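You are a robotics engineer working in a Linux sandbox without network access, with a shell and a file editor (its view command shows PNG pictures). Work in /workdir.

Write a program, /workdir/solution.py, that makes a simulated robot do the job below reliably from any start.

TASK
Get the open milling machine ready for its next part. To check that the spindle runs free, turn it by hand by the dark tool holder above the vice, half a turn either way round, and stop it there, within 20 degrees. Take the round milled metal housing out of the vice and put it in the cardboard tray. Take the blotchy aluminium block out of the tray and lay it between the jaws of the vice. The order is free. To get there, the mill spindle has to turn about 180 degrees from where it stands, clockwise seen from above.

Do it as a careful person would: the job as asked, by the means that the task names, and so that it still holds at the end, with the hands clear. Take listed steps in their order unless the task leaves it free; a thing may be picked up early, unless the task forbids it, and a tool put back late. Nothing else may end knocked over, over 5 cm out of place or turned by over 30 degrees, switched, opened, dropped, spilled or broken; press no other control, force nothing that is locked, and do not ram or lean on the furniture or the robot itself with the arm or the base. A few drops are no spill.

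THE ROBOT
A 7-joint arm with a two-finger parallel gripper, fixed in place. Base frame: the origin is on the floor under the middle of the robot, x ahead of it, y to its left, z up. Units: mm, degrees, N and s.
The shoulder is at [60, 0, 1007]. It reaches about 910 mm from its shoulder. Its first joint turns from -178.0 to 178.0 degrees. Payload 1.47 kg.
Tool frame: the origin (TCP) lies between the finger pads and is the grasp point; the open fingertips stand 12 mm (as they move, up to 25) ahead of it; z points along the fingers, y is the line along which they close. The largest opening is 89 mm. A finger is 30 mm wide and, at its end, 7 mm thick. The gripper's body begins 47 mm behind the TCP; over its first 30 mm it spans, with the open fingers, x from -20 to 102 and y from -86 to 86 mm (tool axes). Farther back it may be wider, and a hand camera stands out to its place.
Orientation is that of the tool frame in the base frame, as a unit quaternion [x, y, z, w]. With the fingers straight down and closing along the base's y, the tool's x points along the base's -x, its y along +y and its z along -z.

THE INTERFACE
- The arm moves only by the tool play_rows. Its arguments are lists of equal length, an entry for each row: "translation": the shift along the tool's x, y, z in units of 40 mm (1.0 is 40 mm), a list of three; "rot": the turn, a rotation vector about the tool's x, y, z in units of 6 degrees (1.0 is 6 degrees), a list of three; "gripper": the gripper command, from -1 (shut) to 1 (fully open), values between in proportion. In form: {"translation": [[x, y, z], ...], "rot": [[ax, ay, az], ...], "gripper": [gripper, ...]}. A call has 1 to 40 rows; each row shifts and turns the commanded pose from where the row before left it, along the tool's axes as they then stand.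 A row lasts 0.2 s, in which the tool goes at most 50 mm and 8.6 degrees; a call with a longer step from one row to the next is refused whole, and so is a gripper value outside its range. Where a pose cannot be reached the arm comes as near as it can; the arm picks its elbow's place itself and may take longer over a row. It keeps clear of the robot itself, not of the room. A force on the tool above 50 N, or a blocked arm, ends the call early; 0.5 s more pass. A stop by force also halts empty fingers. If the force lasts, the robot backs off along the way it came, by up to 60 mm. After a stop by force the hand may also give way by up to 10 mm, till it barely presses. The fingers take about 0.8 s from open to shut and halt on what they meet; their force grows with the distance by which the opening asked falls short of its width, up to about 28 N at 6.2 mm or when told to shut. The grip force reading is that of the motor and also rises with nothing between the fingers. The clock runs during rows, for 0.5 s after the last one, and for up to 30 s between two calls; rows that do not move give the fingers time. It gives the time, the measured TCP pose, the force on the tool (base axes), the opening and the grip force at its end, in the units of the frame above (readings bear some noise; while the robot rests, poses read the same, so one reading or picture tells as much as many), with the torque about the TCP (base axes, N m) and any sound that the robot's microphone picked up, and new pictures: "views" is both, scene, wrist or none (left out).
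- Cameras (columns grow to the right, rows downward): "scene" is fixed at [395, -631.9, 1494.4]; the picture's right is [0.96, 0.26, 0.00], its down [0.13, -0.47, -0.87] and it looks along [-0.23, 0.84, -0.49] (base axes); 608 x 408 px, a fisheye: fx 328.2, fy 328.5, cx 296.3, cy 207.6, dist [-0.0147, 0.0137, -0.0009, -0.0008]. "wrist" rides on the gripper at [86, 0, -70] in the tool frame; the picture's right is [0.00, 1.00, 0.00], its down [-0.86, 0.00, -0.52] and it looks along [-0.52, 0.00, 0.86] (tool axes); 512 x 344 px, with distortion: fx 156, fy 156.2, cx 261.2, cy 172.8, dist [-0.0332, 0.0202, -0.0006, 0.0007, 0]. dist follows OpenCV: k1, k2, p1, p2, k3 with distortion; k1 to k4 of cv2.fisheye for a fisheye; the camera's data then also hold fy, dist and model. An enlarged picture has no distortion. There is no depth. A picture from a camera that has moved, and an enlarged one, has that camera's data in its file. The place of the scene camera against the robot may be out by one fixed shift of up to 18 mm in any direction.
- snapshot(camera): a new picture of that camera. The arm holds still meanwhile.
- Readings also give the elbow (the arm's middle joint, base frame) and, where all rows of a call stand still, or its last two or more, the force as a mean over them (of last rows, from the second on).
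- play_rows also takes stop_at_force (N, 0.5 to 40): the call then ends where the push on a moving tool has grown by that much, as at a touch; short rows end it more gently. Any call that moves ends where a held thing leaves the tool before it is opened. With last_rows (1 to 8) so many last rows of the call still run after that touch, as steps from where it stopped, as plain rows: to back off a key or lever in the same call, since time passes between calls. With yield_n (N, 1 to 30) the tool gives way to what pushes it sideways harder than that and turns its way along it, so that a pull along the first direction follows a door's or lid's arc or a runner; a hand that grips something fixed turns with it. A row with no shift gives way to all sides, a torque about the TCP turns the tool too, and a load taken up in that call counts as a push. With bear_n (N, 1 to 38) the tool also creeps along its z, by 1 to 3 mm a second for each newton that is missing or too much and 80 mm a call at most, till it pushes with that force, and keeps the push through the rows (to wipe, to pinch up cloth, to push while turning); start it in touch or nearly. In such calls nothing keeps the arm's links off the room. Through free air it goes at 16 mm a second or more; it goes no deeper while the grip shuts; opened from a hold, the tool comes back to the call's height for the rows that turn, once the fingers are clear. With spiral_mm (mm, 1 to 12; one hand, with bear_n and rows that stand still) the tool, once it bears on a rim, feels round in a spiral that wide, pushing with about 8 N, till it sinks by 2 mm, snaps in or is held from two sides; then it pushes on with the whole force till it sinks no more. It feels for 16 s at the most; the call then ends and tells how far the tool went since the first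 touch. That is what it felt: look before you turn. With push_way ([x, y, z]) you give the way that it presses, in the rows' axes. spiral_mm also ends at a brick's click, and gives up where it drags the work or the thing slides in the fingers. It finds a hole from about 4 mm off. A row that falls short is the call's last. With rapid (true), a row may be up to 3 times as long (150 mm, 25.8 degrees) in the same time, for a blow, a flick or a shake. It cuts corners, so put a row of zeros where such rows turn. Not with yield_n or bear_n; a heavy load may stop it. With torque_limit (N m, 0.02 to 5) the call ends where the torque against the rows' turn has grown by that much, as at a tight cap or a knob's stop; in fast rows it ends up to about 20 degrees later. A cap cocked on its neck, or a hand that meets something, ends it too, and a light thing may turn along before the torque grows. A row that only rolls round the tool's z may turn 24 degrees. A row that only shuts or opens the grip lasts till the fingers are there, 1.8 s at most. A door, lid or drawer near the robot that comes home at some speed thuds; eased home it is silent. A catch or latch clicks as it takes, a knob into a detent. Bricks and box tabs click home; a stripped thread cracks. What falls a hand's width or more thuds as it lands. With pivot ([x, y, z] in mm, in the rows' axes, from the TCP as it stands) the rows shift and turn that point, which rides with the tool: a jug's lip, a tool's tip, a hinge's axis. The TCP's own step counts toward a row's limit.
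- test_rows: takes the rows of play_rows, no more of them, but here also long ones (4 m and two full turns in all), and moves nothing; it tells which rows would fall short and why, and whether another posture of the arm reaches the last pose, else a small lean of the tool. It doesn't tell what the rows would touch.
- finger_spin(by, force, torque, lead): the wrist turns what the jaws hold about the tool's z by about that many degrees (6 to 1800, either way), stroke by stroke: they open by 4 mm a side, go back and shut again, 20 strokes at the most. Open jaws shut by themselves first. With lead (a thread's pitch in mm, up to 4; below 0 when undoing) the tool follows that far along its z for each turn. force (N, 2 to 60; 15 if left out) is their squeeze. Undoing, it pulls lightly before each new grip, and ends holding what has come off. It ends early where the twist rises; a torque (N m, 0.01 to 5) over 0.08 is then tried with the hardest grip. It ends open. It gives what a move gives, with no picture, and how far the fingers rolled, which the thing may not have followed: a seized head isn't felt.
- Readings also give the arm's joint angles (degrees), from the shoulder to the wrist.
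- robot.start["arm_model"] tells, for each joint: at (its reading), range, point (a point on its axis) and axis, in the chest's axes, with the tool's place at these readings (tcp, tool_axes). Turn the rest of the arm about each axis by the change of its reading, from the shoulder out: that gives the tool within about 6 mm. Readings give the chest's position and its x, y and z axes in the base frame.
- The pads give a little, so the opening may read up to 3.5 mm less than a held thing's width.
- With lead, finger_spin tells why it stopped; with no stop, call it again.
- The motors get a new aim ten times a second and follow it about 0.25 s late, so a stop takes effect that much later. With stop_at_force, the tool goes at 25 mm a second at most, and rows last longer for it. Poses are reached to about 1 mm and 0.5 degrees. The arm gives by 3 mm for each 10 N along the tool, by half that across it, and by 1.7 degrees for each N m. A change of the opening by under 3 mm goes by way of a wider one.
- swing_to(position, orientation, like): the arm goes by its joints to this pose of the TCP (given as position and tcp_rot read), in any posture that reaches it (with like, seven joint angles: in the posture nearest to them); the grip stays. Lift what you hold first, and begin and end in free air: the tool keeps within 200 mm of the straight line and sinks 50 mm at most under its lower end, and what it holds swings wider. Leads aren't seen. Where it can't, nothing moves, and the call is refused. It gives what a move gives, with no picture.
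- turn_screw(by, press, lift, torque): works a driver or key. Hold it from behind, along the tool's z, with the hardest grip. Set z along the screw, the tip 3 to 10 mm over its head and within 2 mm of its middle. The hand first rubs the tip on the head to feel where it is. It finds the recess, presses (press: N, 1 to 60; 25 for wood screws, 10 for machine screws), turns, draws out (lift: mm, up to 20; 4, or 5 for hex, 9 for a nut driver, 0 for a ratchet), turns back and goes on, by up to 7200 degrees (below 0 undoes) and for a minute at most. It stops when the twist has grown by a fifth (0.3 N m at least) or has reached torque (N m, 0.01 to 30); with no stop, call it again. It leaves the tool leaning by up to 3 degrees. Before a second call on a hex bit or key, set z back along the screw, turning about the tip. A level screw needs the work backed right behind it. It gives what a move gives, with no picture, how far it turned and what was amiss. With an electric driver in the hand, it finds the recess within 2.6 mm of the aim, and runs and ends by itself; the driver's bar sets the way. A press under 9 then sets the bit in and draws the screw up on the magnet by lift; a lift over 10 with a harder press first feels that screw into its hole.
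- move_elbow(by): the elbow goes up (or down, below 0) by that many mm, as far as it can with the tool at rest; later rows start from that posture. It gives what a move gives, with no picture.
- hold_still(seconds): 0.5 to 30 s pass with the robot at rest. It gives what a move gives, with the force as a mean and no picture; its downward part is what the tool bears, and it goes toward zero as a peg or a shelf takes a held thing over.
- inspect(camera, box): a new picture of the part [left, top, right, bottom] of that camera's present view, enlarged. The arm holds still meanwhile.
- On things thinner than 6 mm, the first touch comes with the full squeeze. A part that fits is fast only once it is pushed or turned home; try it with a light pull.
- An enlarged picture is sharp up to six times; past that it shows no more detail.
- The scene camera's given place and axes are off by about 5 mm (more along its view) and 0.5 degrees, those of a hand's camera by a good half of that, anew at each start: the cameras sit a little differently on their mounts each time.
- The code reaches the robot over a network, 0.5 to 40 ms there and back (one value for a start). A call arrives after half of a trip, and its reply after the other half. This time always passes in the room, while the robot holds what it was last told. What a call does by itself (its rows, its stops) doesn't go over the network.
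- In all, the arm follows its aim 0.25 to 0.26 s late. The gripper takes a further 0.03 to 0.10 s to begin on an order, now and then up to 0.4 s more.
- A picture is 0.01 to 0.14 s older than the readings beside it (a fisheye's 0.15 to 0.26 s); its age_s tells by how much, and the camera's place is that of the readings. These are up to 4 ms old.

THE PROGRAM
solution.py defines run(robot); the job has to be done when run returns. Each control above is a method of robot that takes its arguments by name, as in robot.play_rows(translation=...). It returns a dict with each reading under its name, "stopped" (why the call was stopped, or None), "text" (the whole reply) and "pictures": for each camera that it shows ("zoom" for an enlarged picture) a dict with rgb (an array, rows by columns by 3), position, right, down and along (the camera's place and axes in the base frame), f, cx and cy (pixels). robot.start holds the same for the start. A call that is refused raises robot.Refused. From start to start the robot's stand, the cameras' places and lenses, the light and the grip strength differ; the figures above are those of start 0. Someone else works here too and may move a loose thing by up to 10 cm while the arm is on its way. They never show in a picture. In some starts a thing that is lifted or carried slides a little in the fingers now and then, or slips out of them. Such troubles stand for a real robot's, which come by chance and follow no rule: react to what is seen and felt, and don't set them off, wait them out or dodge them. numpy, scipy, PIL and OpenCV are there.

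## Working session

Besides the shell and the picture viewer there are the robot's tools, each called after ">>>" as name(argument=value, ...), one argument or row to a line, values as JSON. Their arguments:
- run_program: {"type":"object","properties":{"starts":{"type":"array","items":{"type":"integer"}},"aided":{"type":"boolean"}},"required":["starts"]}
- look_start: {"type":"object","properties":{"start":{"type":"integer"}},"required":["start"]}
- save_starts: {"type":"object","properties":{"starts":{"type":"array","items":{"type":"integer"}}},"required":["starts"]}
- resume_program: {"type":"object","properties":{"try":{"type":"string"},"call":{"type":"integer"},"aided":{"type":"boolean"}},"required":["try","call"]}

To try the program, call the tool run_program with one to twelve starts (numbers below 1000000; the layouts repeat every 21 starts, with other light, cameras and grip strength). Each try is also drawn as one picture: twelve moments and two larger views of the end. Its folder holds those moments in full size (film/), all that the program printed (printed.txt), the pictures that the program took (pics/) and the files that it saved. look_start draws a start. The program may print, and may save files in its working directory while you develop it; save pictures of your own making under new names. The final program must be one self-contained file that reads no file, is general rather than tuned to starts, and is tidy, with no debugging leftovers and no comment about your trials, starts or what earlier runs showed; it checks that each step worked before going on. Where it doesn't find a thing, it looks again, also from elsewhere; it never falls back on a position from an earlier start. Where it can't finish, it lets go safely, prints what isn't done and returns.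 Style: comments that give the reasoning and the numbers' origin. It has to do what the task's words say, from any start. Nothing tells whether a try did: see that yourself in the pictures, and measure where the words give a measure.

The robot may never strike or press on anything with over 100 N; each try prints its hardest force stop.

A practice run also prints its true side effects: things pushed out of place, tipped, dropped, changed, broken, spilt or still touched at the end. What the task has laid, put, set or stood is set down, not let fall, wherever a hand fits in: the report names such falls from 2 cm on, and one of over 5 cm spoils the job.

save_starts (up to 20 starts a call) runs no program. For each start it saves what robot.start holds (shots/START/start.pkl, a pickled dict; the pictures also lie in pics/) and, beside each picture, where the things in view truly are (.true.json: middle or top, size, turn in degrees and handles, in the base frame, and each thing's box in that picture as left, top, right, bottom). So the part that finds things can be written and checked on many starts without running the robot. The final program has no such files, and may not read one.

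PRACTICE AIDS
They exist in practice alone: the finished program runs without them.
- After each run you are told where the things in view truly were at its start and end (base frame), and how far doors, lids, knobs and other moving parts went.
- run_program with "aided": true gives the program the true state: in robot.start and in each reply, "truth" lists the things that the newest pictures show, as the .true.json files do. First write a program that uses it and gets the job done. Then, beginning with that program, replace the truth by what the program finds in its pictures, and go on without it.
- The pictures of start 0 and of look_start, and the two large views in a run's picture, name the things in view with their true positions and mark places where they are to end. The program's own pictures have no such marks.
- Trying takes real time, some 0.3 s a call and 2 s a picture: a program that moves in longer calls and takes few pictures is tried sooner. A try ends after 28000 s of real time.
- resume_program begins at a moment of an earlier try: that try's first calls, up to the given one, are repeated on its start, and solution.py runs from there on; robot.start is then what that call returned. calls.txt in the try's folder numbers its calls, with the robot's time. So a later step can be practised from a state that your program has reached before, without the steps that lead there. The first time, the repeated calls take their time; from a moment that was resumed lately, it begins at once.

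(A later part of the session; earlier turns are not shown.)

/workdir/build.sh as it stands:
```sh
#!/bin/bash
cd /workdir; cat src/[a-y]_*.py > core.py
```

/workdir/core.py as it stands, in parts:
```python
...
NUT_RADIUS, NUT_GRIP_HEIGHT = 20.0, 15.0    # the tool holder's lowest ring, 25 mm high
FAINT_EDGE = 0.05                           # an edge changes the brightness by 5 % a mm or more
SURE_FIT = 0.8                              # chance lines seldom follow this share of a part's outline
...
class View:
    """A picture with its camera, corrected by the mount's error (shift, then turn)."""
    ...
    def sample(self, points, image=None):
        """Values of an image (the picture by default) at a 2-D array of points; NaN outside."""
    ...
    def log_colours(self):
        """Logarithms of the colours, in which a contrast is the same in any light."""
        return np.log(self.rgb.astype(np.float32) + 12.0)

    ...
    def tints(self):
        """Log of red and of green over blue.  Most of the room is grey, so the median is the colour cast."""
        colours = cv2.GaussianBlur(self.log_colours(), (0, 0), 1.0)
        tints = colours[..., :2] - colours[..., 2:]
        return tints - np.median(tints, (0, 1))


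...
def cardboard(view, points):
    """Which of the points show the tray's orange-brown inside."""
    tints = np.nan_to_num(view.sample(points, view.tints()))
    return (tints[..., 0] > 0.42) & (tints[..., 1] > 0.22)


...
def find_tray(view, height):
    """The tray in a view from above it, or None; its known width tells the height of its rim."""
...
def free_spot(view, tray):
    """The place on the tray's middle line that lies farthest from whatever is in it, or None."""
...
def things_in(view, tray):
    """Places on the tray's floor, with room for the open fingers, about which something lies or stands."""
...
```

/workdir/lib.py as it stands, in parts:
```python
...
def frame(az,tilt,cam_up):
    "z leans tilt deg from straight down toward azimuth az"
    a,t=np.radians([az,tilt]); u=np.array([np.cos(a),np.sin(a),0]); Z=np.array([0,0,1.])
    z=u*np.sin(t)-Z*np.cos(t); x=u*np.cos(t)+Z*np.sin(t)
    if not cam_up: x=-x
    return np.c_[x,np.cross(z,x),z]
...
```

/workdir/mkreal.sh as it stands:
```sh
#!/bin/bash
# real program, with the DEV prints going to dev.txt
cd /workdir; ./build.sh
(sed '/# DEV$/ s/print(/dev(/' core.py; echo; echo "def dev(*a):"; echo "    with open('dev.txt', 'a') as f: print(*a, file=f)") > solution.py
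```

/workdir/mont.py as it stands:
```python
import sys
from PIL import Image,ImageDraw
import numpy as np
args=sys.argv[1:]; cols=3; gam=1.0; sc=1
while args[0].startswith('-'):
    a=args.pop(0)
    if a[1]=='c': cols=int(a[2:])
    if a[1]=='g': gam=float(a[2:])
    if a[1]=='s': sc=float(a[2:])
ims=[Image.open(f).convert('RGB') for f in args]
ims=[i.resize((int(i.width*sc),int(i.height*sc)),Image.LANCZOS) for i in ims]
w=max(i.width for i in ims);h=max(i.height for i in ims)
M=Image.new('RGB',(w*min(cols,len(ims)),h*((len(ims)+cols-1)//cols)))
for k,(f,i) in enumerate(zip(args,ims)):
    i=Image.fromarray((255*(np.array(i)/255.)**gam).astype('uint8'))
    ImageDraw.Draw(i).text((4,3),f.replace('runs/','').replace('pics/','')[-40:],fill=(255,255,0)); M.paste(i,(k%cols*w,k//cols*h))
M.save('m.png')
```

>>> run_program(
  starts=[171,172,173,174,175,176,177,178,179,180,334,355],
)

```text
start 171: the program ran to its end; ended at 398 s after 299 calls; force stops 0; side effects: none; picture: runs/069_start171/film.png
truly, at the start (base frame, mm): mill spindle middle [431.0, 361.0, 1273.0], turned to 0.0 degrees (shut 0.0, open 360.0); milled metal housing middle [426.0, 355.0, 944.0], turned -135.0 degrees; cardboard tray middle [218.0, -491.0, 886.0], turned -136.0 degrees; tarnished aluminium block middle [197.0, -469.0, 873.0], turned -135.0 degrees; machine vice top [431.0, 361.0, 930.0], turned -135.0 degrees; screen console middle [292.0, -166.0, 902.0], turned -135.0 degrees; console run button middle [276.0, -290.0, 940.0], slid to -0.0 (shut 0.0, open 2.0)
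truly, at the end (base frame, mm): mill spindle middle [431.0, 361.0, 1272.0], turned to 179.3 degrees (shut 0.0, open 360.0); milled metal housing middle [274.0, -550.0, 871.0], turned 134.0 degrees; cardboard tray middle [218.0, -491.0, 886.0], turned -136.0 degrees; tarnished aluminium block middle [434.0, 361.0, 940.0], turned 136.0 degrees; machine vice top [431.0, 361.0, 930.0], turned -135.0 degrees; vice jaw middle [470.0, 399.0, 935.0], slid to 0.0 (shut 0.0, open 19.0)
truly, parts that move: mill spindle turns from 0 (shut) to 360 (open) degrees: 0 at the start, 0 to 179.3 on the way, 179.3 at the end; console run button slides from 0 (shut) to 2 (open) mm: -0 at the start, -0 to -0 on the way, -0 at the end; vice jaw slides from 0 (shut) to 19 (open) mm: 0 at the start, 0 to 0 on the way, 0 at the end; spindle head slides from 0 (shut) to 250 (open) mm: 0 at the start, 0 to 0.9 on the way, 0.9 at the end
Trying again: the part slipped out of the fingers
Trying again: the part slipped out of the fingers
Trying again: the part slipped out of the fingers
The machine is ready.

start 172: the program ran to its end; ended at 104 s after 78 calls; force stops 0; side effects: none; picture: runs/069_start172/film.png
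truly, at the start (base frame, mm): mill spindle middle [502.0, 290.0, 1273.0], turned to 0.0 degrees (shut 0.0, open 360.0); milled metal housing middle [497.0, 285.0, 944.0], turned -135.0 degrees; cardboard tray middle [289.0, -561.0, 886.0], turned -136.0 degrees; tarnished aluminium block middle [268.0, -540.0, 873.0], turned -135.0 degrees; machine vice top [502.0, 290.0, 930.0], turned -135.0 degrees; spindle head middle [595.0, 383.0, 1506.0], slid to 0.0 (shut 0.0, open 250.0)
truly, at the end (base frame, mm): mill spindle middle [502.0, 290.0, 1272.0], turned to 178.7 degrees (shut 0.0, open 360.0); milled metal housing middle [497.0, 285.0, 944.0], turned -135.0 degrees; cardboard tray middle [289.0, -561.0, 886.0], turned -136.0 degrees; tarnished aluminium block middle [268.0, -540.0, 873.0], turned -135.0 degrees; machine vice top [502.0, 290.0, 930.0], turned -135.0 degrees; vice jaw middle [541.0, 329.0, 935.0], slid to 0.0 (shut 0.0, open 19.0); cycle start button middle [18.0, 371.0, 1290.0], slid to -0.0 (shut 0.0, open 4.0)
truly, parts that move: mill spindle turns from 0 (shut) to 360 (open) degrees: 0 at the start, -0.1 to 178.7 on the way, 178.7 at the end; spindle head slides from 0 (shut) to 250 (open) mm: 0 at the start, 0 to 0.9 on the way, 0.9 at the end; vice jaw slides from 0 (shut) to 19 (open) mm: 0 at the start, 0 to 0 on the way, 0 at the end; console run button slides from 0 (shut) to 2 (open) mm: -0 at the start, -0 to -0 on the way, -0 at the end; cycle start button slides from 0 (shut) to 4 (open) mm: -0 at the start, -0 to -0 on the way, -0 at the end
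Gave up putting the housing in the tray: there is no free place in the tray
Gave up laying the block in the vice: the vice has not been emptied
Not done: putting the housing in the tray; laying the block in the vice

start 173: the program ran to its end; ended at 196 s after 133 calls; force stops 0; side effects: none; picture: runs/069_start173/film.png
truly, at the start (base frame, mm): mill spindle middle [467.0, 325.0, 1273.0], turned to 0.0 degrees (shut 0.0, open 360.0); milled metal housing middle [462.0, 320.0, 944.0], turned -135.0 degrees; cardboard tray middle [253.0, -526.0, 886.0], turned -136.0 degrees; tarnished aluminium block middle [233.0, -505.0, 873.0], turned -135.0 degrees; machine vice top [467.0, 325.0, 930.0], turned -135.0 degrees; screen console middle [327.0, -201.0, 902.0], turned -135.0 degrees; console run button middle [311.0, -325.0, 940.0], slid to -0.0 (shut 0.0, open 2.0); braided console lead middle [178.0, -187.0, 845.0]
truly, at the end (base frame, mm): mill spindle middle [467.0, 325.0, 1271.0], turned to 180.5 degrees (shut 0.0, open 360.0); milled metal housing middle [310.0, -586.0, 871.0], turned 144.0 degrees; cardboard tray middle [254.0, -526.0, 886.0], turned -136.0 degrees; tarnished aluminium block middle [467.0, 326.0, 940.0], turned -45.0 degrees; machine vice top [467.0, 325.0, 930.0], turned -135.0 degrees; vice jaw middle [505.0, 364.0, 935.0], slid to 0.0 (shut 0.0, open 19.0); cycle start button middle [-18.0, 407.0, 1290.0], slid to -0.0 (shut 0.0, open 4.0)
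truly, parts that move: mill spindle turns from 0 (shut) to 360 (open) degrees: 0 at the start, 0 to 180.5 on the way, 180.5 at the end; console run button slides from 0 (shut) to 2 (open) mm: -0 at the start, -0 to -0 on the way, -0 at the end; vice jaw slides from 0 (shut) to 19 (open) mm: 0 at the start, 0 to 0 on the way, 0 at the end; spindle head slides from 0 (shut) to 250 (open) mm: 0 at the start, 0 to 1.2 on the way, 1.2 at the end; cycle start button slides from 0 (shut) to 4 (open) mm: -0 at the start, -0 to -0 on the way, -0 at the end
The machine is ready.

start 174: the program ran to its end; ended at 193 s after 134 calls; force stops 0; side effects: none; picture: runs/069_start174/film.png
truly, at the start (base frame, mm): mill spindle middle [431.0, 361.0, 1273.0], turned to 0.0 degrees (shut 0.0, open 360.0); milled metal housing middle [426.0, 356.0, 944.0], turned -135.0 degrees; cardboard tray middle [218.0, -491.0, 886.0], turned -136.0 degrees; tarnished aluminium block middle [197.0, -469.0, 873.0], turned -135.0 degrees; machine vice top [431.0, 361.0, 930.0], turned -135.0 degrees
truly, at the end (base frame, mm): mill spindle middle [431.0, 361.0, 1271.0], turned to 180.3 degrees (shut 0.0, open 360.0); milled metal housing middle [277.0, -547.0, 871.0], turned 134.0 degrees; cardboard tray middle [218.0, -491.0, 886.0], turned -136.0 degrees; tarnished aluminium block middle [431.0, 359.0, 940.0], turned -45.0 degrees; machine vice top [431.0, 361.0, 930.0], turned -135.0 degrees; vice jaw middle [470.0, 399.0, 935.0], slid to 0.0 (shut 0.0, open 19.0)
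truly, parts that move: mill spindle turns from 0 (shut) to 360 (open) degrees: 0 at the start, 0 to 180.3 on the way, 180.3 at the end; console run button slides from 0 (shut) to 2 (open) mm: -0 at the start, -0 to -0 on the way, -0 at the end; vice jaw slides from 0 (shut) to 19 (open) mm: 0 at the start, 0 to 0 on the way, 0 at the end; vice valve turns from 0 (shut) to 90 (open) degrees: 0 at the start, 0 to 0 on the way, 0 at the end; spindle head slides from 0 (shut) to 250 (open) mm: 0 at the start, 0 to 1.3 on the way, 1.3 at the end
The machine is ready.

start 175: the program ran to its end; ended at 197 s after 134 calls; force stops 0; side effects: none; picture: runs/069_start175/film.png
truly, at the start (base frame, mm): mill spindle middle [502.0, 290.0, 1273.0], turned to 0.0 degrees (shut 0.0, open 360.0); milled metal housing middle [497.0, 285.0, 944.0], turned -135.0 degrees; cardboard tray middle [289.0, -561.0, 886.0], turned -136.0 degrees; tarnished aluminium block middle [268.0, -540.0, 873.0], turned -135.0 degrees; machine vice top [502.0, 290.0, 930.0], turned -135.0 degrees; screen console middle [362.0, -237.0, 902.0], turned -135.0 degrees; console run button middle [346.0, -361.0, 940.0], slid to -0.0 (shut 0.0, open 2.0); braided console lead middle [213.0, -222.0, 845.0]
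truly, at the end (base frame, mm): mill spindle middle [502.0, 290.0, 1272.0], turned to 180.0 degrees (shut 0.0, open 360.0); cardboard tray middle [289.0, -561.0, 886.0], turned -136.0 degrees; tarnished aluminium block middle [502.0, 291.0, 940.0], turned -45.0 degrees; machine vice top [502.0, 290.0, 930.0], turned -135.0 degrees; vice jaw middle [541.0, 329.0, 935.0], slid to 0.0 (shut 0.0, open 19.0)
truly, parts that move: mill spindle turns from 0 (shut) to 360 (open) degrees: 0 at the start, 0 to 180 on the way, 180 at the end; console run button slides from 0 (shut) to 2 (open) mm: -0 at the start, -0 to -0 on the way, -0 at the end; vice jaw slides from 0 (shut) to 19 (open) mm: 0 at the start, 0 to 0 on the way, 0 at the end; spindle head slides from 0 (shut) to 250 (open) mm: 0 at the start, 0 to 0.9 on the way, 0.9 at the end
The machine is ready.

start 176: the program ran to its end; ended at 230 s after 155 calls; force stops 0; side effects: none; picture: runs/069_start176/film.png
truly, at the start (base frame, mm): mill spindle middle [467.0, 325.0, 1273.0], turned to 0.0 degrees (shut 0.0, open 360.0); milled metal housing middle [462.0, 320.0, 944.0], turned -135.0 degrees; cardboard tray middle [253.0, -526.0, 886.0], turned -136.0 degrees; tarnished aluminium block middle [233.0, -505.0, 873.0], turned -135.0 degrees; machine vice top [467.0, 325.0, 930.0], turned -135.0 degrees; screen console middle [327.0, -201.0, 902.0], turned -135.0 degrees; console run button middle [311.0, -325.0, 940.0], slid to -0.0 (shut 0.0, open 2.0); braided console lead middle [178.0, -187.0, 845.0]
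truly, at the end (base frame, mm): mill spindle middle [467.0, 325.0, 1272.0], turned to 180.0 degrees (shut 0.0, open 360.0); milled metal housing middle [309.0, -585.0, 871.0], turned 145.0 degrees; cardboard tray middle [254.0, -526.0, 886.0], turned -136.0 degrees; tarnished aluminium block middle [466.0, 326.0, 940.0], turned -45.0 degrees; machine vice top [467.0, 325.0, 930.0], turned -135.0 degrees; vice jaw middle [505.0, 364.0, 935.0], slid to 0.0 (shut 0.0, open 19.0)
truly, parts that move: mill spindle turns from 0 (shut) to 360 (open) degrees: 0 at the start, 0 to 180.2 on the way, 180 at the end; console run button slides from 0 (shut) to 2 (open) mm: -0 at the start, -0 to -0 on the way, -0 at the end; vice jaw slides from 0 (shut) to 19 (open) mm: 0 at the start, 0 to 0 on the way, 0 at the end; spindle head slides from 0 (shut) to 250 (open) mm: 0 at the start, 0 to 0.9 on the way, 0.9 at the end
Trying again: the part slipped out of the fingers
The machine is ready.

start 177: the program ran to its end; ended at 192 s after 134 calls; force stops 0; side effects: none; picture: runs/069_start177/film.png
truly, at the start (base frame, mm): mill spindle middle [431.0, 361.0, 1273.0], turned to 0.0 degrees (shut 0.0, open 360.0); milled metal housing middle [426.0, 355.0, 944.0], turned -135.0 degrees; cardboard tray middle [218.0, -491.0, 886.0], turned -136.0 degrees; tarnished aluminium block middle [197.0, -469.0, 873.0], turned -135.0 degrees; machine vice top [431.0, 361.0, 930.0], turned -135.0 degrees; screen console middle [292.0, -166.0, 902.0], turned -135.0 degrees; console run button middle [276.0, -290.0, 940.0], slid to -0.0 (shut 0.0, open 2.0)
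truly, at the end (base frame, mm): mill spindle middle [431.0, 361.0, 1272.0], turned to 178.7 degrees (shut 0.0, open 360.0); milled metal housing middle [276.0, -546.0, 871.0], turned 135.0 degrees; cardboard tray middle [218.0, -491.0, 886.0], turned -136.0 degrees; tarnished aluminium block middle [432.0, 362.0, 940.0], turned -45.0 degrees; machine vice top [431.0, 361.0, 930.0], turned -135.0 degrees; vice jaw middle [470.0, 399.0, 935.0], slid to 0.0 (shut 0.0, open 19.0)
truly, parts that move: mill spindle turns from 0 (shut) to 360 (open) degrees: 0 at the start, -0.5 to 178.7 on the way, 178.7 at the end; console run button slides from 0 (shut) to 2 (open) mm: -0 at the start, -0 to -0 on the way, -0 at the end; vice jaw slides from 0 (shut) to 19 (open) mm: 0 at the start, 0 to 0 on the way, 0 at the end; spindle head slides from 0 (shut) to 250 (open) mm: 0 at the start, 0 to 0.8 on the way, 0.8 at the end
The machine is ready.

start 178: the program ran to its end; ended at 191 s after 133 calls; force stops 0; side effects: none; picture: runs/069_start178/film.png
truly, at the start (base frame, mm): mill spindle middle [502.0, 290.0, 1273.0], turned to 0.0 degrees (shut 0.0, open 360.0); milled metal housing middle [497.0, 285.0, 944.0], turned -135.0 degrees; cardboard tray middle [289.0, -561.0, 886.0], turned -136.0 degrees; tarnished aluminium block middle [268.0, -540.0, 873.0], turned -135.0 degrees; machine vice top [502.0, 290.0, 930.0], turned -135.0 degrees; screen console middle [362.0, -237.0, 902.0], turned -135.0 degrees; console run button middle [346.0, -361.0, 940.0], slid to -0.0 (shut 0.0, open 2.0); braided console lead middle [213.0, -222.0, 845.0]
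truly, at the end (base frame, mm): mill spindle middle [502.0, 290.0, 1272.0], turned to 179.2 degrees (shut 0.0, open 360.0); milled metal housing middle [346.0, -624.0, 871.0], turned 143.0 degrees; cardboard tray middle [289.0, -561.0, 886.0], turned -136.0 degrees; tarnished aluminium block middle [502.0, 290.0, 940.0], turned -45.0 degrees; machine vice top [502.0, 290.0, 930.0], turned -135.0 degrees; vice jaw middle [541.0, 329.0, 935.0], slid to 0.0 (shut 0.0, open 19.0); vice valve middle [14.0, 368.0, 1070.0], turned to 0.0 degrees (shut 0.0, open 90.0); cycle start button middle [18.0, 371.0, 1290.0], slid to -0.0 (shut 0.0, open 4.0)
truly, parts that move: mill spindle turns from 0 (shut) to 360 (open) degrees: 0 at the start, 0 to 179.2 on the way, 179.2 at the end; console run button slides from 0 (shut) to 2 (open) mm: -0 at the start, -0 to -0 on the way, -0 at the end; vice jaw slides from 0 (shut) to 19 (open) mm: 0 at the start, 0 to 0 on the way, 0 at the end; vice valve turns from 0 (shut) to 90 (open) degrees: 0 at the start, 0 to 0 on the way, 0 at the end; spindle head slides from 0 (shut) to 250 (open) mm: 0 at the start, 0 to 0.9 on the way, 0.9 at the end; cycle start button slides from 0 (shut) to 4 (open) mm: -0 at the start, -0 to -0 on the way, -0 at the end
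The machine is ready.

start 179: the program ran to its end; ended at 192 s after 133 calls; force stops 0; side effects: none; picture: runs/069_start179/film.png
truly, at the start (base frame, mm): mill spindle middle [467.0, 325.0, 1273.0], turned to 0.0 degrees (shut 0.0, open 360.0); milled metal housing middle [462.0, 320.0, 944.0], turned -135.0 degrees; cardboard tray middle [254.0, -526.0, 886.0], turned -136.0 degrees; tarnished aluminium block middle [233.0, -505.0, 873.0], turned -135.0 degrees; machine vice top [467.0, 325.0, 930.0], turned -135.0 degrees
truly, at the end (base frame, mm): mill spindle middle [467.0, 325.0, 1272.0], turned to 178.5 degrees (shut 0.0, open 360.0); cardboard tray middle [254.0, -526.0, 886.0], turned -136.0 degrees; tarnished aluminium block middle [466.0, 327.0, 940.0], turned -45.0 degrees; machine vice top [467.0, 325.0, 930.0], turned -135.0 degrees; vice jaw middle [505.0, 364.0, 935.0], slid to 0.0 (shut 0.0, open 19.0); vice valve middle [-21.0, 403.0, 1070.0], turned to 0.0 degrees (shut 0.0, open 90.0); cycle start button middle [-18.0, 407.0, 1290.0], slid to -0.0 (shut 0.0, open 4.0)
truly, parts that move: mill spindle turns from 0 (shut) to 360 (open) degrees: 0 at the start, 0 to 178.5 on the way, 178.5 at the end; console run button slides from 0 (shut) to 2 (open) mm: -0 at the start, -0 to -0 on the way, -0 at the end; vice jaw slides from 0 (shut) to 19 (open) mm: 0 at the start, 0 to 0 on the way, 0 at the end; vice valve turns from 0 (shut) to 90 (open) degrees: 0 at the start, 0 to 0 on the way, 0 at the end; cycle start button slides from 0 (shut) to 4 (open) mm: -0 at the start, -0 to -0 on the way, -0 at the end; spindle head slides from 0 (shut) to 250 (open) mm: 0 at the start, 0 to 0.9 on the way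, 0.9 at the end
The machine is ready.

start 180: the program ran to its end; ended at 193 s after 134 calls; force stops 0; side effects: none; picture: runs/069_start180/film.png
truly, at the start (base frame, mm): mill spindle middle [467.0, 325.0, 1273.0], turned to 0.0 degrees (shut 0.0, open 360.0); milled metal housing middle [462.0, 320.0, 944.0], turned -135.0 degrees; cardboard tray middle [254.0, -526.0, 886.0], turned -136.0 degrees; tarnished aluminium block middle [233.0, -505.0, 873.0], turned -135.0 degrees; machine vice top [467.0, 325.0, 930.0], turned -135.0 degrees
truly, at the end (base frame, mm): mill spindle middle [467.0, 325.0, 1272.0], turned to 177.0 degrees (shut 0.0, open 360.0); milled metal housing middle [312.0, -584.0, 871.0], turned 143.0 degrees; cardboard tray middle [254.0, -526.0, 886.0], turned -136.0 degrees; tarnished aluminium block middle [466.0, 327.0, 940.0], turned -44.0 degrees; machine vice top [467.0, 325.0, 930.0], turned -135.0 degrees; vice jaw middle [505.0, 364.0, 935.0], slid to 0.0 (shut 0.0, open 19.0)
truly, parts that move: mill spindle turns from 0 (shut) to 360 (open) degrees: 0 at the start, -0.1 to 177 on the way, 177 at the end; console run button slides from 0 (shut) to 2 (open) mm: -0 at the start, -0 to -0 on the way, -0 at the end; vice jaw slides from 0 (shut) to 19 (open) mm: 0 at the start, 0 to 0 on the way, 0 at the end; spindle head slides from 0 (shut) to 250 (open) mm: 0 at the start, 0 to 0.9 on the way, 0.9 at the end
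The machine is ready.

start 334: the program ran to its end; ended at 210 s after 154 calls; force stops 0; side effects: none; picture: runs/069_start334/film.png
truly, at the start (base frame, mm): milled metal housing middle [250.0, 603.0, 944.0], turned -90.0 degrees; cardboard tray middle [701.0, -143.0, 886.0], turned -91.0 degrees; tarnished aluminium block middle [671.0, -142.0, 873.0], turned -90.0 degrees; machine vice top [250.0, 610.0, 930.0], turned -90.0 degrees; console run button middle [600.0, 40.0, 940.0], slid to -0.0 (shut 0.0, open 2.0); screen console middle [524.0, 139.0, 902.0], turned -90.0 degrees; braided console lead middle [408.0, 44.0, 845.0]
truly, at the end (base frame, mm): mill spindle middle [250.0, 610.0, 1272.0], turned to 178.7 degrees (shut 0.0, open 360.0); milled metal housing middle [786.0, -145.0, 871.0], turned -161.0 degrees; cardboard tray middle [701.0, -143.0, 886.0], turned -91.0 degrees; tarnished aluminium block middle [250.0, 607.0, 940.0], turned 0.0 degrees; machine vice top [250.0, 610.0, 930.0], turned -90.0 degrees; vice valve middle [-150.0, 320.0, 1070.0], turned to 0.0 degrees (shut 0.0, open 90.0); cycle start button middle [-150.0, 325.0, 1290.0], slid to -0.0 (shut 0.0, open 4.0); vice jaw middle [250.0, 665.0, 935.0], slid to 0.0 (shut 0.0, open 19.0); program dial middle [-260.0, 319.0, 1165.0], turned to 0.0 degrees (shut 0.0, open 90.0); coolant reservoir lid middle [-150.0, 287.0, 826.0], turned to -0.0 degrees (shut 0.0, open 92.0)
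truly, parts that move: console run button slides from 0 (shut) to 2 (open) mm: -0 at the start, -0 to -0 on the way, -0 at the end; vice valve turns from 0 (shut) to 90 (open) degrees: 0 at the start, 0 to 0 on the way, 0 at the end; cycle start button slides from 0 (shut) to 4 (open) mm: -0 at the start, -0 to -0 on the way, -0 at the end; vice jaw slides from 0 (shut) to 19 (open) mm: 0 at the start, 0 to 0 on the way, 0 at the end; program dial turns from 0 (shut) to 90 (open) degrees: 0 at the start, 0 to 0 on the way, 0 at the end; coolant reservoir lid turns from 0 (shut) to 92 (open) degrees: -0 at the start, -0 to -0 on the way, -0 at the end; spindle head slides from 0 (shut) to 250 (open) mm: 0 at the start, 0 to 0.9 on the way, 0.9 at the end; mill spindle turns from 0 (shut) to 360 (open) degrees: 0 at the start, 0 to 178.7 on the way, 178.7 at the end
The machine is ready.

start 355: the program ran to its end; ended at 211 s after 160 calls; force stops 0; side effects: none; picture: runs/069_start355/film.png
truly, at the start (base frame, mm): mill spindle middle [250.0, 610.0, 1273.0], turned to 0.0 degrees (shut 0.0, open 360.0); milled metal housing middle [250.0, 603.0, 944.0], turned -90.0 degrees; cardboard tray middle [701.0, -143.0, 886.0], turned -91.0 degrees; tarnished aluminium block middle [671.0, -142.0, 873.0], turned -90.0 degrees; machine vice top [250.0, 610.0, 930.0], turned -90.0 degrees; console run button middle [600.0, 40.0, 940.0], slid to -0.0 (shut 0.0, open 2.0); screen console middle [524.0, 139.0, 902.0], turned -90.0 degrees; braided console lead middle [408.0, 44.0, 845.0]
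truly, at the end (base frame, mm): mill spindle middle [250.0, 610.0, 1272.0], turned to 179.6 degrees (shut 0.0, open 360.0); milled metal housing middle [783.0, -144.0, 871.0], turned -164.0 degrees; cardboard tray middle [701.0, -143.0, 886.0], turned -91.0 degrees; tarnished aluminium block middle [249.0, 610.0, 940.0], turned 0.0 degrees; machine vice top [250.0, 610.0, 930.0], turned -90.0 degrees; vice valve middle [-150.0, 320.0, 1070.0], turned to 0.0 degrees (shut 0.0, open 90.0); cycle start button middle [-150.0, 325.0, 1290.0], slid to -0.0 (shut 0.0, open 4.0); vice jaw middle [250.0, 665.0, 935.0], slid to 0.0 (shut 0.0, open 19.0); coolant reservoir lid middle [-150.0, 287.0, 826.0], turned to -0.0 degrees (shut 0.0, open 92.0)
truly, parts that move: mill spindle turns from 0 (shut) to 360 (open) degrees: 0 at the start, 0 to 179.6 on the way, 179.6 at the end; console run button slides from 0 (shut) to 2 (open) mm: -0 at the start, -0 to -0 on the way, -0 at the end; vice jaw slides from 0 (shut) to 19 (open) mm: 0 at the start, 0 to 0 on the way, 0 at the end; coolant reservoir lid turns from 0 (shut) to 92 (open) degrees: -0 at the start, -0 to -0 on the way, -0 at the end; spindle head slides from 0 (shut) to 250 (open) mm: 0 at the start, 0 to 0.9 on the way, 0.9 at the end; vice valve turns from 0 (shut) to 90 (open) degrees: 0 at the start, 0 to 0 on the way, 0 at the end; cycle start button slides from 0 (shut) to 4 (open) mm: -0 at the start, -0 to -0 on the way, -0 at the end
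The machine is ready.
```

```bash
cd /workdir && python mont.py -s0.8 $(ls runs/069_start172/pics/*_wrist.png | tail -4) $(ls runs/069_start175/pics/*_wrist.png | tail -3 | head -2)
```

```text
(no output)
```

View /workdir/m.png

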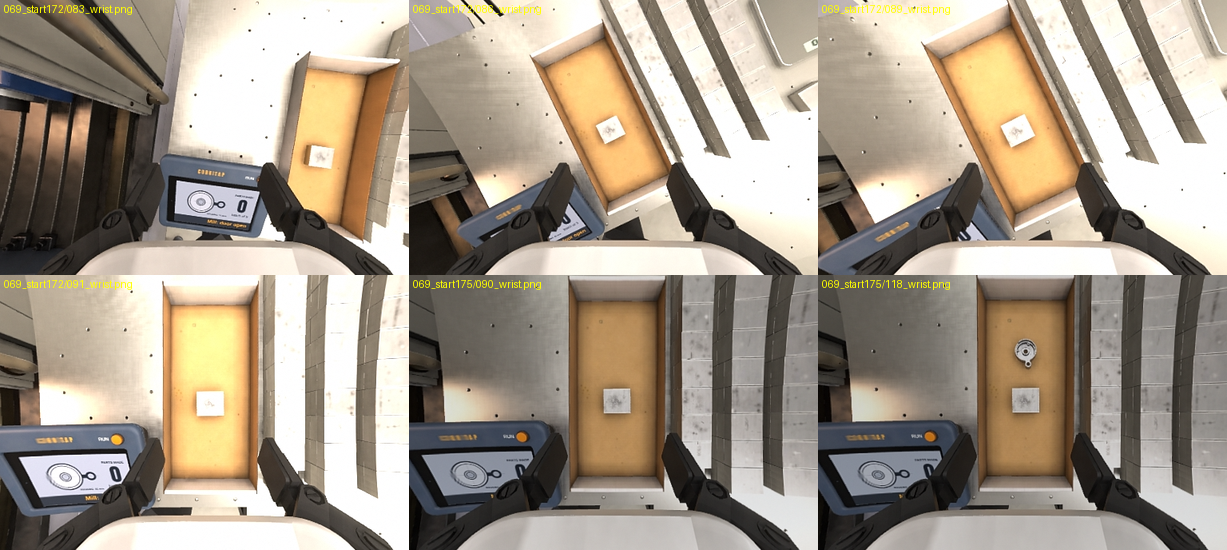

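```bash
cd /workdir && cat > t45.py <<'E'
from core import *
import json,glob
from PIL import Image
def load(f): return View(dict(json.load(open(f[:-4]+'.json')),rgb=np.array(Image.open(f).convert('RGB'))))
v=load('runs/069_start172/pics/091_wrist.png'); t=v.tints()
for (c,r) in ((260,60),(260,90),(260,115),(230,110),(290,120),(260,130),(260,200),(260,230),(262,160),(100,100),(400,100)):
    print((c,r),v.rgb[r,c],np.round(t[r,c],2))
col=cv2.GaussianBlur(v.log_colours(),(0,0),1.0); print('median',np.median(col[...,:2]-col[...,2:],(0,1)), 'clipped',(v.rgb.max(2)>=253).mean())
m=(t[...,0]>0.42)&(t[...,1]>0.22)
Image.fromarray(np.hstack([v.rgb,np.repeat(m[...,None]*255,3,2).astype(np.uint8)])).save('m.png')
E
python t45.py
```

```text
(260, 60) [255 254 157] [0.31 0.36]
(260, 90) [255 255 161] [0.28 0.34]
(260, 115) [254 249 158] [0.3  0.34]
(230, 110) [255 246 155] [0.33 0.35]
(290, 120) [255 243 152] [0.35 0.36]
(260, 130) [253 243 152] [0.33 0.35]
(260, 200) [255 235 147] [0.37 0.36]
(260, 230) [252 226 138] [0.4  0.36]
(262, 160) [253 239 227] [-0.06 -0.04]
(100, 100) [194 178 158] [0.04 0.02]
(400, 100) [145 132 113] [0.07 0.05]
median [0.15218925 0.08834457] clipped 0.4275413335755814
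```

View /workdir/m.png

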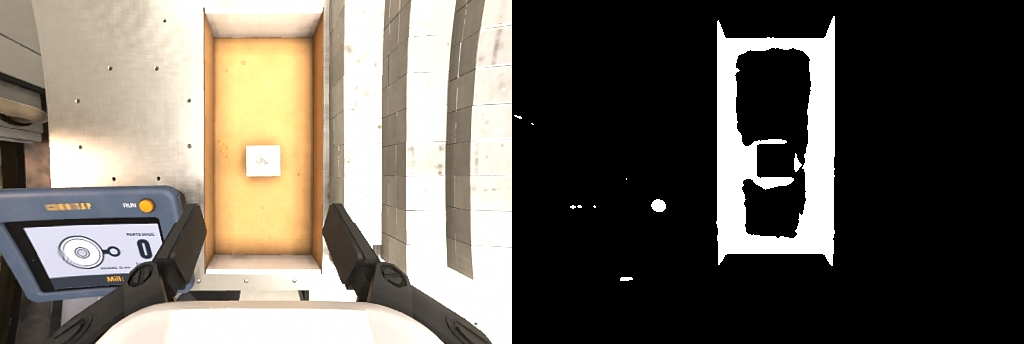

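```bash
cd /workdir && cat > t46.py <<'E'
from core import *
import json,glob,pickle
from PIL import Image
def load(f): return View(dict(json.load(open(f[:-4]+'.json')),rgb=np.array(Image.open(f).convert('RGB'))))
rows=[];seen=set()
for d in sorted(glob.glob('runs/0[2-6]*_start*'),reverse=True):
    s=int(d.split('start')[1])
    if s in seen: continue
    for f in sorted(glob.glob(d+'/pics/*_wrist.png'))[1:]:
        j=json.load(open(f[:-4]+'.json'))
        if 1130<j['position'][2]<1200 and j['along'][2]<-0.99 and np.hypot(*j['position'][:2])>450:
            v=load(f); t=v.tints(); m=t[...,1]>0.2
            if m[60:110,240:280].mean()>0.9 and m[60:110,225:235].mean()>0.9 and m[60:240,285:295].mean()>0.9 and m[60:240,340:350].mean()<0.1:
                seen.add(s); p=np.median(v.rgb[60:110,240:280].reshape(-1,3),0); tt=np.median(t[60:110,240:280].reshape(-1,2),0)
                rows.append((p[2],s,p.tolist(),np.round(tt,2).tolist(),f)); break
rows.sort(); print(len(rows))
for r in rows[:4]+rows[len(rows)//2:len(rows)//2+2]+rows[-14:]: print(r[1],r[2],np.round(r[3],2),r[4])
pickle.dump(rows,open('trayrows.pkl','wb'))
E
python t46.py
```

```text
95
149 [148.0, 121.0, 79.0] [0.56 0.35] runs/047_start149/pics/090_wrist.png
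160 [182.0, 138.0, 87.0] [0.56 0.35] runs/055_start160/pics/090_wrist.png
139 [193.0, 146.0, 91.0] [0.58 0.36] runs/044_start139/pics/090_wrist.png
166 [197.0, 150.0, 92.0] [0.57 0.36] runs/041_start166/pics/090_wrist.png
22 [209.0, 168.0, 108.0] [0.56 0.36] runs/025_start22/pics/037_wrist.png
115 [225.0, 172.0, 108.0] [0.56 0.35] runs/032_start115/pics/138_wrist.png
117 [236.0, 181.0, 116.0] [0.57 0.36] runs/030_start117/pics/089_wrist.png
129 [234.0, 183.0, 116.0] [0.56 0.35] runs/041_start129/pics/090_wrist.png
157 [229.0, 180.0, 116.0] [0.56 0.35] runs/055_start157/pics/090_wrist.png
130 [227.0, 178.0, 117.5] [0.56 0.35] runs/044_start130/pics/089_wrist.png
334 [252.0, 187.0, 118.0] [0.56 0.36] runs/069_start334/pics/114_wrist.png
164 [236.0, 186.0, 120.0] [0.54 0.34] runs/068_start164/pics/090_wrist.png
125 [244.0, 194.0, 122.0] [0.56 0.36] runs/030_start125/pics/089_wrist.png
136 [242.0, 190.0, 122.0] [0.56 0.36] runs/044_start136/pics/090_wrist.png
135 [254.0, 198.0, 124.0] [0.56 0.36] runs/044_start135/pics/090_wrist.png
138 [255.0, 209.0, 129.0] [0.48 0.35] runs/044_start138/pics/090_wrist.png
174 [240.0, 195.0, 129.0] [0.56 0.35] runs/069_start174/pics/090_wrist.png
271 [255.0, 199.0, 129.0] [0.56 0.36] runs/068_start271/pics/122_wrist.png
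161 [255.0, 201.0, 132.0] [0.54 0.35] runs/068_start161/pics/089_wrist.png
172 [255.0, 254.0, 160.0] [0.29 0.35] runs/069_start172/pics/091_wrist.png
```

```bash
cd /workdir && python - <<'E'
p='src/d_other.py'; s=open(p).read()
s=s.replace('''    return (tints[..., 0] > 0.42) & (tints[..., 1] > 0.22)
''','''    # Cardboard's tints are 0.56 and 0.35.  Bright light clips red and then green, which leaves less.
    return (tints > np.where(view.sample(points)[..., :2] > CLIPPED, 0.1, [0.42, 0.22])).all(-1)
''')
open(p,'w').write(s)
p='src/a_head.py'; s=open(p).read()
s=s.replace('''FAINT_EDGE = 0.05 ''','''CLIPPED = 245                               # within its grain of 255, a colour may be out of range
FAINT_EDGE = 0.05 ''')
open(p,'w').write(s)
E
./build.sh; cat > t47.py <<'E'
from core import *
import json,pickle
from PIL import Image
rows=pickle.load(open('trayrows.pkl','rb'))
def load(f,g): return View(dict(json.load(open(f[:-4]+'.json')),rgb=np.clip(np.array(Image.open(f).convert('RGB'))*g,0,255).astype(np.uint8)))
for target in (None,55,130,145,160,175,190,205,220):
    out=[]
    for b,s,p,tt,f in rows[::2]+rows[-1:]:
        v=load(f,1.0); t0=find_tray(v,930)
        if target and target>b or target==55: v=load(f,target/b)
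        t=find_tray(v,930)
        if t is None or t0 is None: out.append((s,'none')); continue
        sp=free_spot(v,t); th=things_in(v,t)
        e=np.linalg.norm(t.frame.origin-t0.frame.origin)
        if sp is None or e>12 or abs(t.length-436)>20 or len(th)!=len(things_in(load(f,1.0),t0)): out.append((s,round(e),round(t.length),sp is None,len(th)))
    print(target,len(out),out[:6])
E
python t47.py
```

```text
None 0 []
55 3 [(138, 4, 435, False, 2), (172, 3, 435, True, 1), (172, 3, 435, True, 1)]
130 0 []
145 0 []
160 0 []
175 0 []
190 1 [(140, 4, 433, False, 2)]
205 8 [(163, 4, 433, False, 5), (178, 3, 433, False, 4), (140, 6, 432, False, 3), (169, 6, 433, False, 4), (179, 4, 431, False, 2), (156, 4, 429, False, 2)]
220 30 [(175, 5, 434, False, 2), (105, 6, 433, True, 3), (126, 2, 436, True, 3), (109, 6, 434, True, 3), (163, 6, 431, True, 3), (124, 7, 432, False, 3)]
```

```bash
cd /workdir && ./mkreal.sh && cat > mkgain.sh <<'E'
#!/bin/bash
cd /workdir; ./mkreal.sh; cat >> solution.py <<F

_plain = View.__init__
def _init(self, picture, *a):
    _plain(self, picture, *a); self.rgb = np.clip(self.rgb * $1, 0, 255).astype(np.uint8)
View.__init__ = _init
F
E
chmod +x mkgain.sh
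```

```text
(no output)
```

>>> run_program(
  starts=[172],
)

```text
start 172: the program ran to its end; ended at 189 s after 134 calls; force stops 0; side effects: none; picture: runs/070_start172/film.png
truly, at the start (base frame, mm): mill spindle middle [502.0, 290.0, 1273.0], turned to 0.0 degrees (shut 0.0, open 360.0); milled metal housing middle [497.0, 285.0, 944.0], turned -135.0 degrees; cardboard tray middle [289.0, -561.0, 886.0], turned -136.0 degrees; tarnished aluminium block middle [268.0, -540.0, 873.0], turned -135.0 degrees; machine vice top [502.0, 290.0, 930.0], turned -135.0 degrees; spindle head middle [595.0, 383.0, 1506.0], slid to 0.0 (shut 0.0, open 250.0)
truly, at the end (base frame, mm): mill spindle middle [502.0, 290.0, 1272.0], turned to 179.2 degrees (shut 0.0, open 360.0); milled metal housing middle [345.0, -617.0, 871.0], turned 148.0 degrees; cardboard tray middle [289.0, -561.0, 886.0], turned -136.0 degrees; tarnished aluminium block middle [501.0, 290.0, 940.0], turned -44.0 degrees; machine vice top [502.0, 290.0, 930.0], turned -135.0 degrees; vice jaw middle [541.0, 329.0, 935.0], slid to 0.0 (shut 0.0, open 19.0); cycle start button middle [18.0, 371.0, 1290.0], slid to -0.0 (shut 0.0, open 4.0)
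truly, parts that move: mill spindle turns from 0 (shut) to 360 (open) degrees: 0 at the start, 0 to 179.2 on the way, 179.2 at the end; spindle head slides from 0 (shut) to 250 (open) mm: 0 at the start, 0 to 0.9 on the way, 0.9 at the end; vice jaw slides from 0 (shut) to 19 (open) mm: 0 at the start, 0 to 0 on the way, 0 at the end; console run button slides from 0 (shut) to 2 (open) mm: -0 at the start, -0 to -0 on the way, -0 at the end; cycle start button slides from 0 (shut) to 4 (open) mm: -0 at the start, -0 to -0 on the way, -0 at the end
The machine is ready.
```

```bash
cd /workdir && cut -c1-110 runs/070_start172/dev.txt; ./mkgain.sh 1.35
```

```text
vice [502.7 291.1 928.9] 44.8 5 0.2
nut [  1.   0. 326.]
turned 180 189
tray [-751. -454.  -61.] 431
things [[-751.0, -425.0, -61.0]]
  examine 103.7 [ 0.  0. 17.] 35 0.9
  examine 105.1 [ 1. -0. 21.] 15 0.83
  confirm 0.83 miss 0.2 dz -0.6
found housing 17.0 [ 1. -0. 20.] 180 tilt 2 0.83 t 105.1
  examine 111.4 [ 1. -0. 20.] 15 0.95
  stop [ 3. -0. 25.] -11 30 dz -5.4
grasp [ 3. -0. 31.] -11 50.5 0.95 dz -0.2
touch -1.7
tray [-751. -455.  -63.] 434
things [[-750.0, -424.0, -63.0], [-750.0, -532.0, -63.0]]
  examine 144.9 [-752. -543.  -46.] 35 0.99
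  examine 146.2 [-750. -541.  -49.] 15 0.95
  confirm 0.95 miss 0.7 dz -0.1
found housing 17.0 [-750. -541.  -49.] 103 tilt 1 0.95 t 146.2
tray [-751. -455.  -61.] 431
things [[-751.0, -424.0, -61.0], [-750.0, -531.0, -61.0]]
  examine 151.1 [-751. -455.  -42.] 35 1.0
  examine 152.5 [-752. -424.  -48.] 15 0.99
  confirm 0.99 miss 0.5 dz -0.3
found block 19 [-752. -424.  -48.] 0 tilt 3 0.99 t 152.5
  examine 160.8 [-752. -424.  -48.] 15 0.98
  stop [-751. -428.  -45.] -90 30 dz -3.5
grasp [-751. -428.  -40.] -90 63.7 0.98 dz 2.0
touch 9.1
  examine 184.4 [ 0.  0. 19.] 35 0.88
  examine 185.5 [-1.  0. 20.] 15 0.93
  confirm 0.93 miss 0.3 dz -1.2
found block 19 [-1.  0. 19.] 91 tilt 1 0.93 t 185.5
```

>>> run_program(
  starts=[161,271],
)

```text
start 161: the program ran to its end; ended at 282 s after 190 calls; force stops 0; side effects: none; picture: runs/071_start161/film.png
truly, at the start (base frame, mm): mill spindle middle [467.0, 325.0, 1273.0], turned to 0.0 degrees (shut 0.0, open 360.0); milled metal housing middle [462.0, 320.0, 944.0], turned -135.0 degrees; cardboard tray middle [254.0, -526.0, 886.0], turned -136.0 degrees; tarnished aluminium block middle [233.0, -505.0, 873.0], turned -135.0 degrees; machine vice top [467.0, 325.0, 930.0], turned -135.0 degrees
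truly, at the end (base frame, mm): mill spindle middle [467.0, 325.0, 1272.0], turned to 179.8 degrees (shut 0.0, open 360.0); milled metal housing middle [309.0, -582.0, 871.0], turned 145.0 degrees; cardboard tray middle [254.0, -526.0, 886.0], turned -136.0 degrees; tarnished aluminium block middle [467.0, 326.0, 940.0], turned -45.0 degrees; machine vice top [467.0, 325.0, 930.0], turned -135.0 degrees; vice jaw middle [505.0, 364.0, 935.0], slid to 0.0 (shut 0.0, open 19.0); vice valve middle [-21.0, 403.0, 1070.0], turned to 0.0 degrees (shut 0.0, open 90.0)
truly, parts that move: mill spindle turns from 0 (shut) to 360 (open) degrees: 0 at the start, 0 to 179.8 on the way, 179.8 at the end; console run button slides from 0 (shut) to 2 (open) mm: -0 at the start, -0 to -0 on the way, -0 at the end; vice jaw slides from 0 (shut) to 19 (open) mm: 0 at the start, 0 to 0 on the way, 0 at the end; vice valve turns from 0 (shut) to 90 (open) degrees: 0 at the start, 0 to 0 on the way, 0 at the end; spindle head slides from 0 (shut) to 250 (open) mm: 0 at the start, 0 to 0.9 on the way, 0.9 at the end
Trying again: the part slipped out of the fingers
Trying again: the part slipped out of the fingers
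The machine is ready.

start 271: the program ran to its end; ended at 209 s after 161 calls; force stops 0; side effects: none; picture: runs/071_start271/film.png
truly, at the start (base frame, mm): mill spindle middle [250.0, 610.0, 1273.0], turned to 0.0 degrees (shut 0.0, open 360.0); milled metal housing middle [250.0, 603.0, 944.0], turned -90.0 degrees; cardboard tray middle [701.0, -143.0, 886.0], turned -91.0 degrees; tarnished aluminium block middle [671.0, -142.0, 873.0], turned -90.0 degrees; machine vice top [250.0, 610.0, 930.0], turned -90.0 degrees; console run button middle [600.0, 40.0, 940.0], slid to -0.0 (shut 0.0, open 2.0); screen console middle [524.0, 139.0, 902.0], turned -90.0 degrees; braided console lead middle [408.0, 44.0, 845.0]
truly, at the end (base frame, mm): mill spindle middle [250.0, 610.0, 1271.0], turned to 181.1 degrees (shut 0.0, open 360.0); milled metal housing middle [782.0, -140.0, 871.0], turned -162.0 degrees; cardboard tray middle [701.0, -143.0, 886.0], turned -91.0 degrees; tarnished aluminium block middle [248.0, 609.0, 940.0], turned 1.0 degrees; machine vice top [250.0, 610.0, 930.0], turned -90.0 degrees; vice valve middle [-150.0, 320.0, 1070.0], turned to 0.0 degrees (shut 0.0, open 90.0); cycle start button middle [-150.0, 325.0, 1290.0], slid to -0.0 (shut 0.0, open 4.0); vice jaw middle [250.0, 665.0, 935.0], slid to 0.0 (shut 0.0, open 19.0); coolant reservoir lid middle [-150.0, 287.0, 826.0], turned to -0.0 degrees (shut 0.0, open 92.0)
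truly, parts that move: mill spindle turns from 0 (shut) to 360 (open) degrees: 0 at the start, 0 to 181.1 on the way, 181.1 at the end; console run button slides from 0 (shut) to 2 (open) mm: -0 at the start, -0 to -0 on the way, -0 at the end; vice jaw slides from 0 (shut) to 19 (open) mm: 0 at the start, 0 to 0 on the way, 0 at the end; coolant reservoir lid turns from 0 (shut) to 92 (open) degrees: -0 at the start, -0 to -0 on the way, -0 at the end; spindle head slides from 0 (shut) to 250 (open) mm: 0 at the start, 0 to 1.2 on the way, 1.2 at the end; vice valve turns from 0 (shut) to 90 (open) degrees: 0 at the start, 0 to 0 on the way, 0 at the end; cycle start button slides from 0 (shut) to 4 (open) mm: -0 at the start, -0 to -0 on the way, -0 at the end
The machine is ready.
```

>>> save_starts(
  starts=[1001,1002,1003,1004,1005,1006,1007,1008,1009,1010,1011,1012,1013,1014,1015,1016,1017,1018,1019,1020],
)

```text
shots/1001: start.pkl, pics/000_scene.true.json, pics/000_wrist.true.json
shots/1002: start.pkl, pics/000_scene.true.json, pics/000_wrist.true.json
shots/1003: start.pkl, pics/000_scene.true.json, pics/000_wrist.true.json
shots/1004: start.pkl, pics/000_scene.true.json, pics/000_wrist.true.json
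shots/1005: start.pkl, pics/000_scene.true.json, pics/000_wrist.true.json
shots/1006: start.pkl, pics/000_scene.true.json, pics/000_wrist.true.json
shots/1007: start.pkl, pics/000_scene.true.json, pics/000_wrist.true.json
shots/1008: start.pkl, pics/000_scene.true.json, pics/000_wrist.true.json
shots/1009: start.pkl, pics/000_scene.true.json, pics/000_wrist.true.json
shots/1010: start.pkl, pics/000_scene.true.json, pics/000_wrist.true.json
shots/1011: start.pkl, pics/000_scene.true.json, pics/000_wrist.true.json
shots/1012: start.pkl, pics/000_scene.true.json, pics/000_wrist.true.json
shots/1013: start.pkl, pics/000_scene.true.json, pics/000_wrist.true.json
shots/1014: start.pkl, pics/000_scene.true.json, pics/000_wrist.true.json
shots/1015: start.pkl, pics/000_scene.true.json, pics/000_wrist.true.json
shots/1016: start.pkl, pics/000_scene.true.json, pics/000_wrist.true.json
shots/1017: start.pkl, pics/000_scene.true.json, pics/000_wrist.true.json
shots/1018: start.pkl, pics/000_scene.true.json, pics/000_wrist.true.json
shots/1019: start.pkl, pics/000_scene.true.json, pics/000_wrist.true.json
shots/1020: start.pkl, pics/000_scene.true.json, pics/000_wrist.true.json
```

>>> save_starts(
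  starts=[1021,1022,1023,1024,1025,1026,1027,1028,1029,1030,1031,1032,1033,1034,1035,1036,1037,1038,1039,1040],
)

```text
shots/1021: start.pkl, pics/000_scene.true.json, pics/000_wrist.true.json
shots/1022: start.pkl, pics/000_scene.true.json, pics/000_wrist.true.json
shots/1023: start.pkl, pics/000_scene.true.json, pics/000_wrist.true.json
shots/1024: start.pkl, pics/000_scene.true.json, pics/000_wrist.true.json
shots/1025: start.pkl, pics/000_scene.true.json, pics/000_wrist.true.json
shots/1026: start.pkl, pics/000_scene.true.json, pics/000_wrist.true.json
shots/1027: start.pkl, pics/000_scene.true.json, pics/000_wrist.true.json
shots/1028: start.pkl, pics/000_scene.true.json, pics/000_wrist.true.json
shots/1029: start.pkl, pics/000_scene.true.json, pics/000_wrist.true.json
shots/1030: start.pkl, pics/000_scene.true.json, pics/000_wrist.true.json
shots/1031: start.pkl, pics/000_scene.true.json, pics/000_wrist.true.json
shots/1032: start.pkl, pics/000_scene.true.json, pics/000_wrist.true.json
shots/1033: start.pkl, pics/000_scene.true.json, pics/000_wrist.true.json
shots/1034: start.pkl, pics/000_scene.true.json, pics/000_wrist.true.json
shots/1035: start.pkl, pics/000_scene.true.json, pics/000_wrist.true.json
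shots/1036: start.pkl, pics/000_scene.true.json, pics/000_wrist.true.json
shots/1037: start.pkl, pics/000_scene.true.json, pics/000_wrist.true.json
shots/1038: start.pkl, pics/000_scene.true.json, pics/000_wrist.true.json
shots/1039: start.pkl, pics/000_scene.true.json, pics/000_wrist.true.json
shots/1040: start.pkl, pics/000_scene.true.json, pics/000_wrist.true.json
```

>>> save_starts(
  starts=[1041,1042,1043,1044,1045,1046,1047,1048,1049,1050,1051,1052,1053,1054,1055,1056,1057,1058,1059,1060],
)

```text
shots/1041: start.pkl, pics/000_scene.true.json, pics/000_wrist.true.json
shots/1042: start.pkl, pics/000_scene.true.json, pics/000_wrist.true.json
shots/1043: start.pkl, pics/000_scene.true.json, pics/000_wrist.true.json
shots/1044: start.pkl, pics/000_scene.true.json, pics/000_wrist.true.json
shots/1045: start.pkl, pics/000_scene.true.json, pics/000_wrist.true.json
shots/1046: start.pkl, pics/000_scene.true.json, pics/000_wrist.true.json
shots/1047: start.pkl, pics/000_scene.true.json, pics/000_wrist.true.json
shots/1048: start.pkl, pics/000_scene.true.json, pics/000_wrist.true.json
shots/1049: start.pkl, pics/000_scene.true.json, pics/000_wrist.true.json
shots/1050: start.pkl, pics/000_scene.true.json, pics/000_wrist.true.json
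shots/1051: start.pkl, pics/000_scene.true.json, pics/000_wrist.true.json
shots/1052: start.pkl, pics/000_scene.true.json, pics/000_wrist.true.json
shots/1053: start.pkl, pics/000_scene.true.json, pics/000_wrist.true.json
shots/1054: start.pkl, pics/000_scene.true.json, pics/000_wrist.true.json
shots/1055: start.pkl, pics/000_scene.true.json, pics/000_wrist.true.json
shots/1056: start.pkl, pics/000_scene.true.json, pics/000_wrist.true.json
shots/1057: start.pkl, pics/000_scene.true.json, pics/000_wrist.true.json
shots/1058: start.pkl, pics/000_scene.true.json, pics/000_wrist.true.json
shots/1059: start.pkl, pics/000_scene.true.json, pics/000_wrist.true.json
shots/1060: start.pkl, pics/000_scene.true.json, pics/000_wrist.true.json
```

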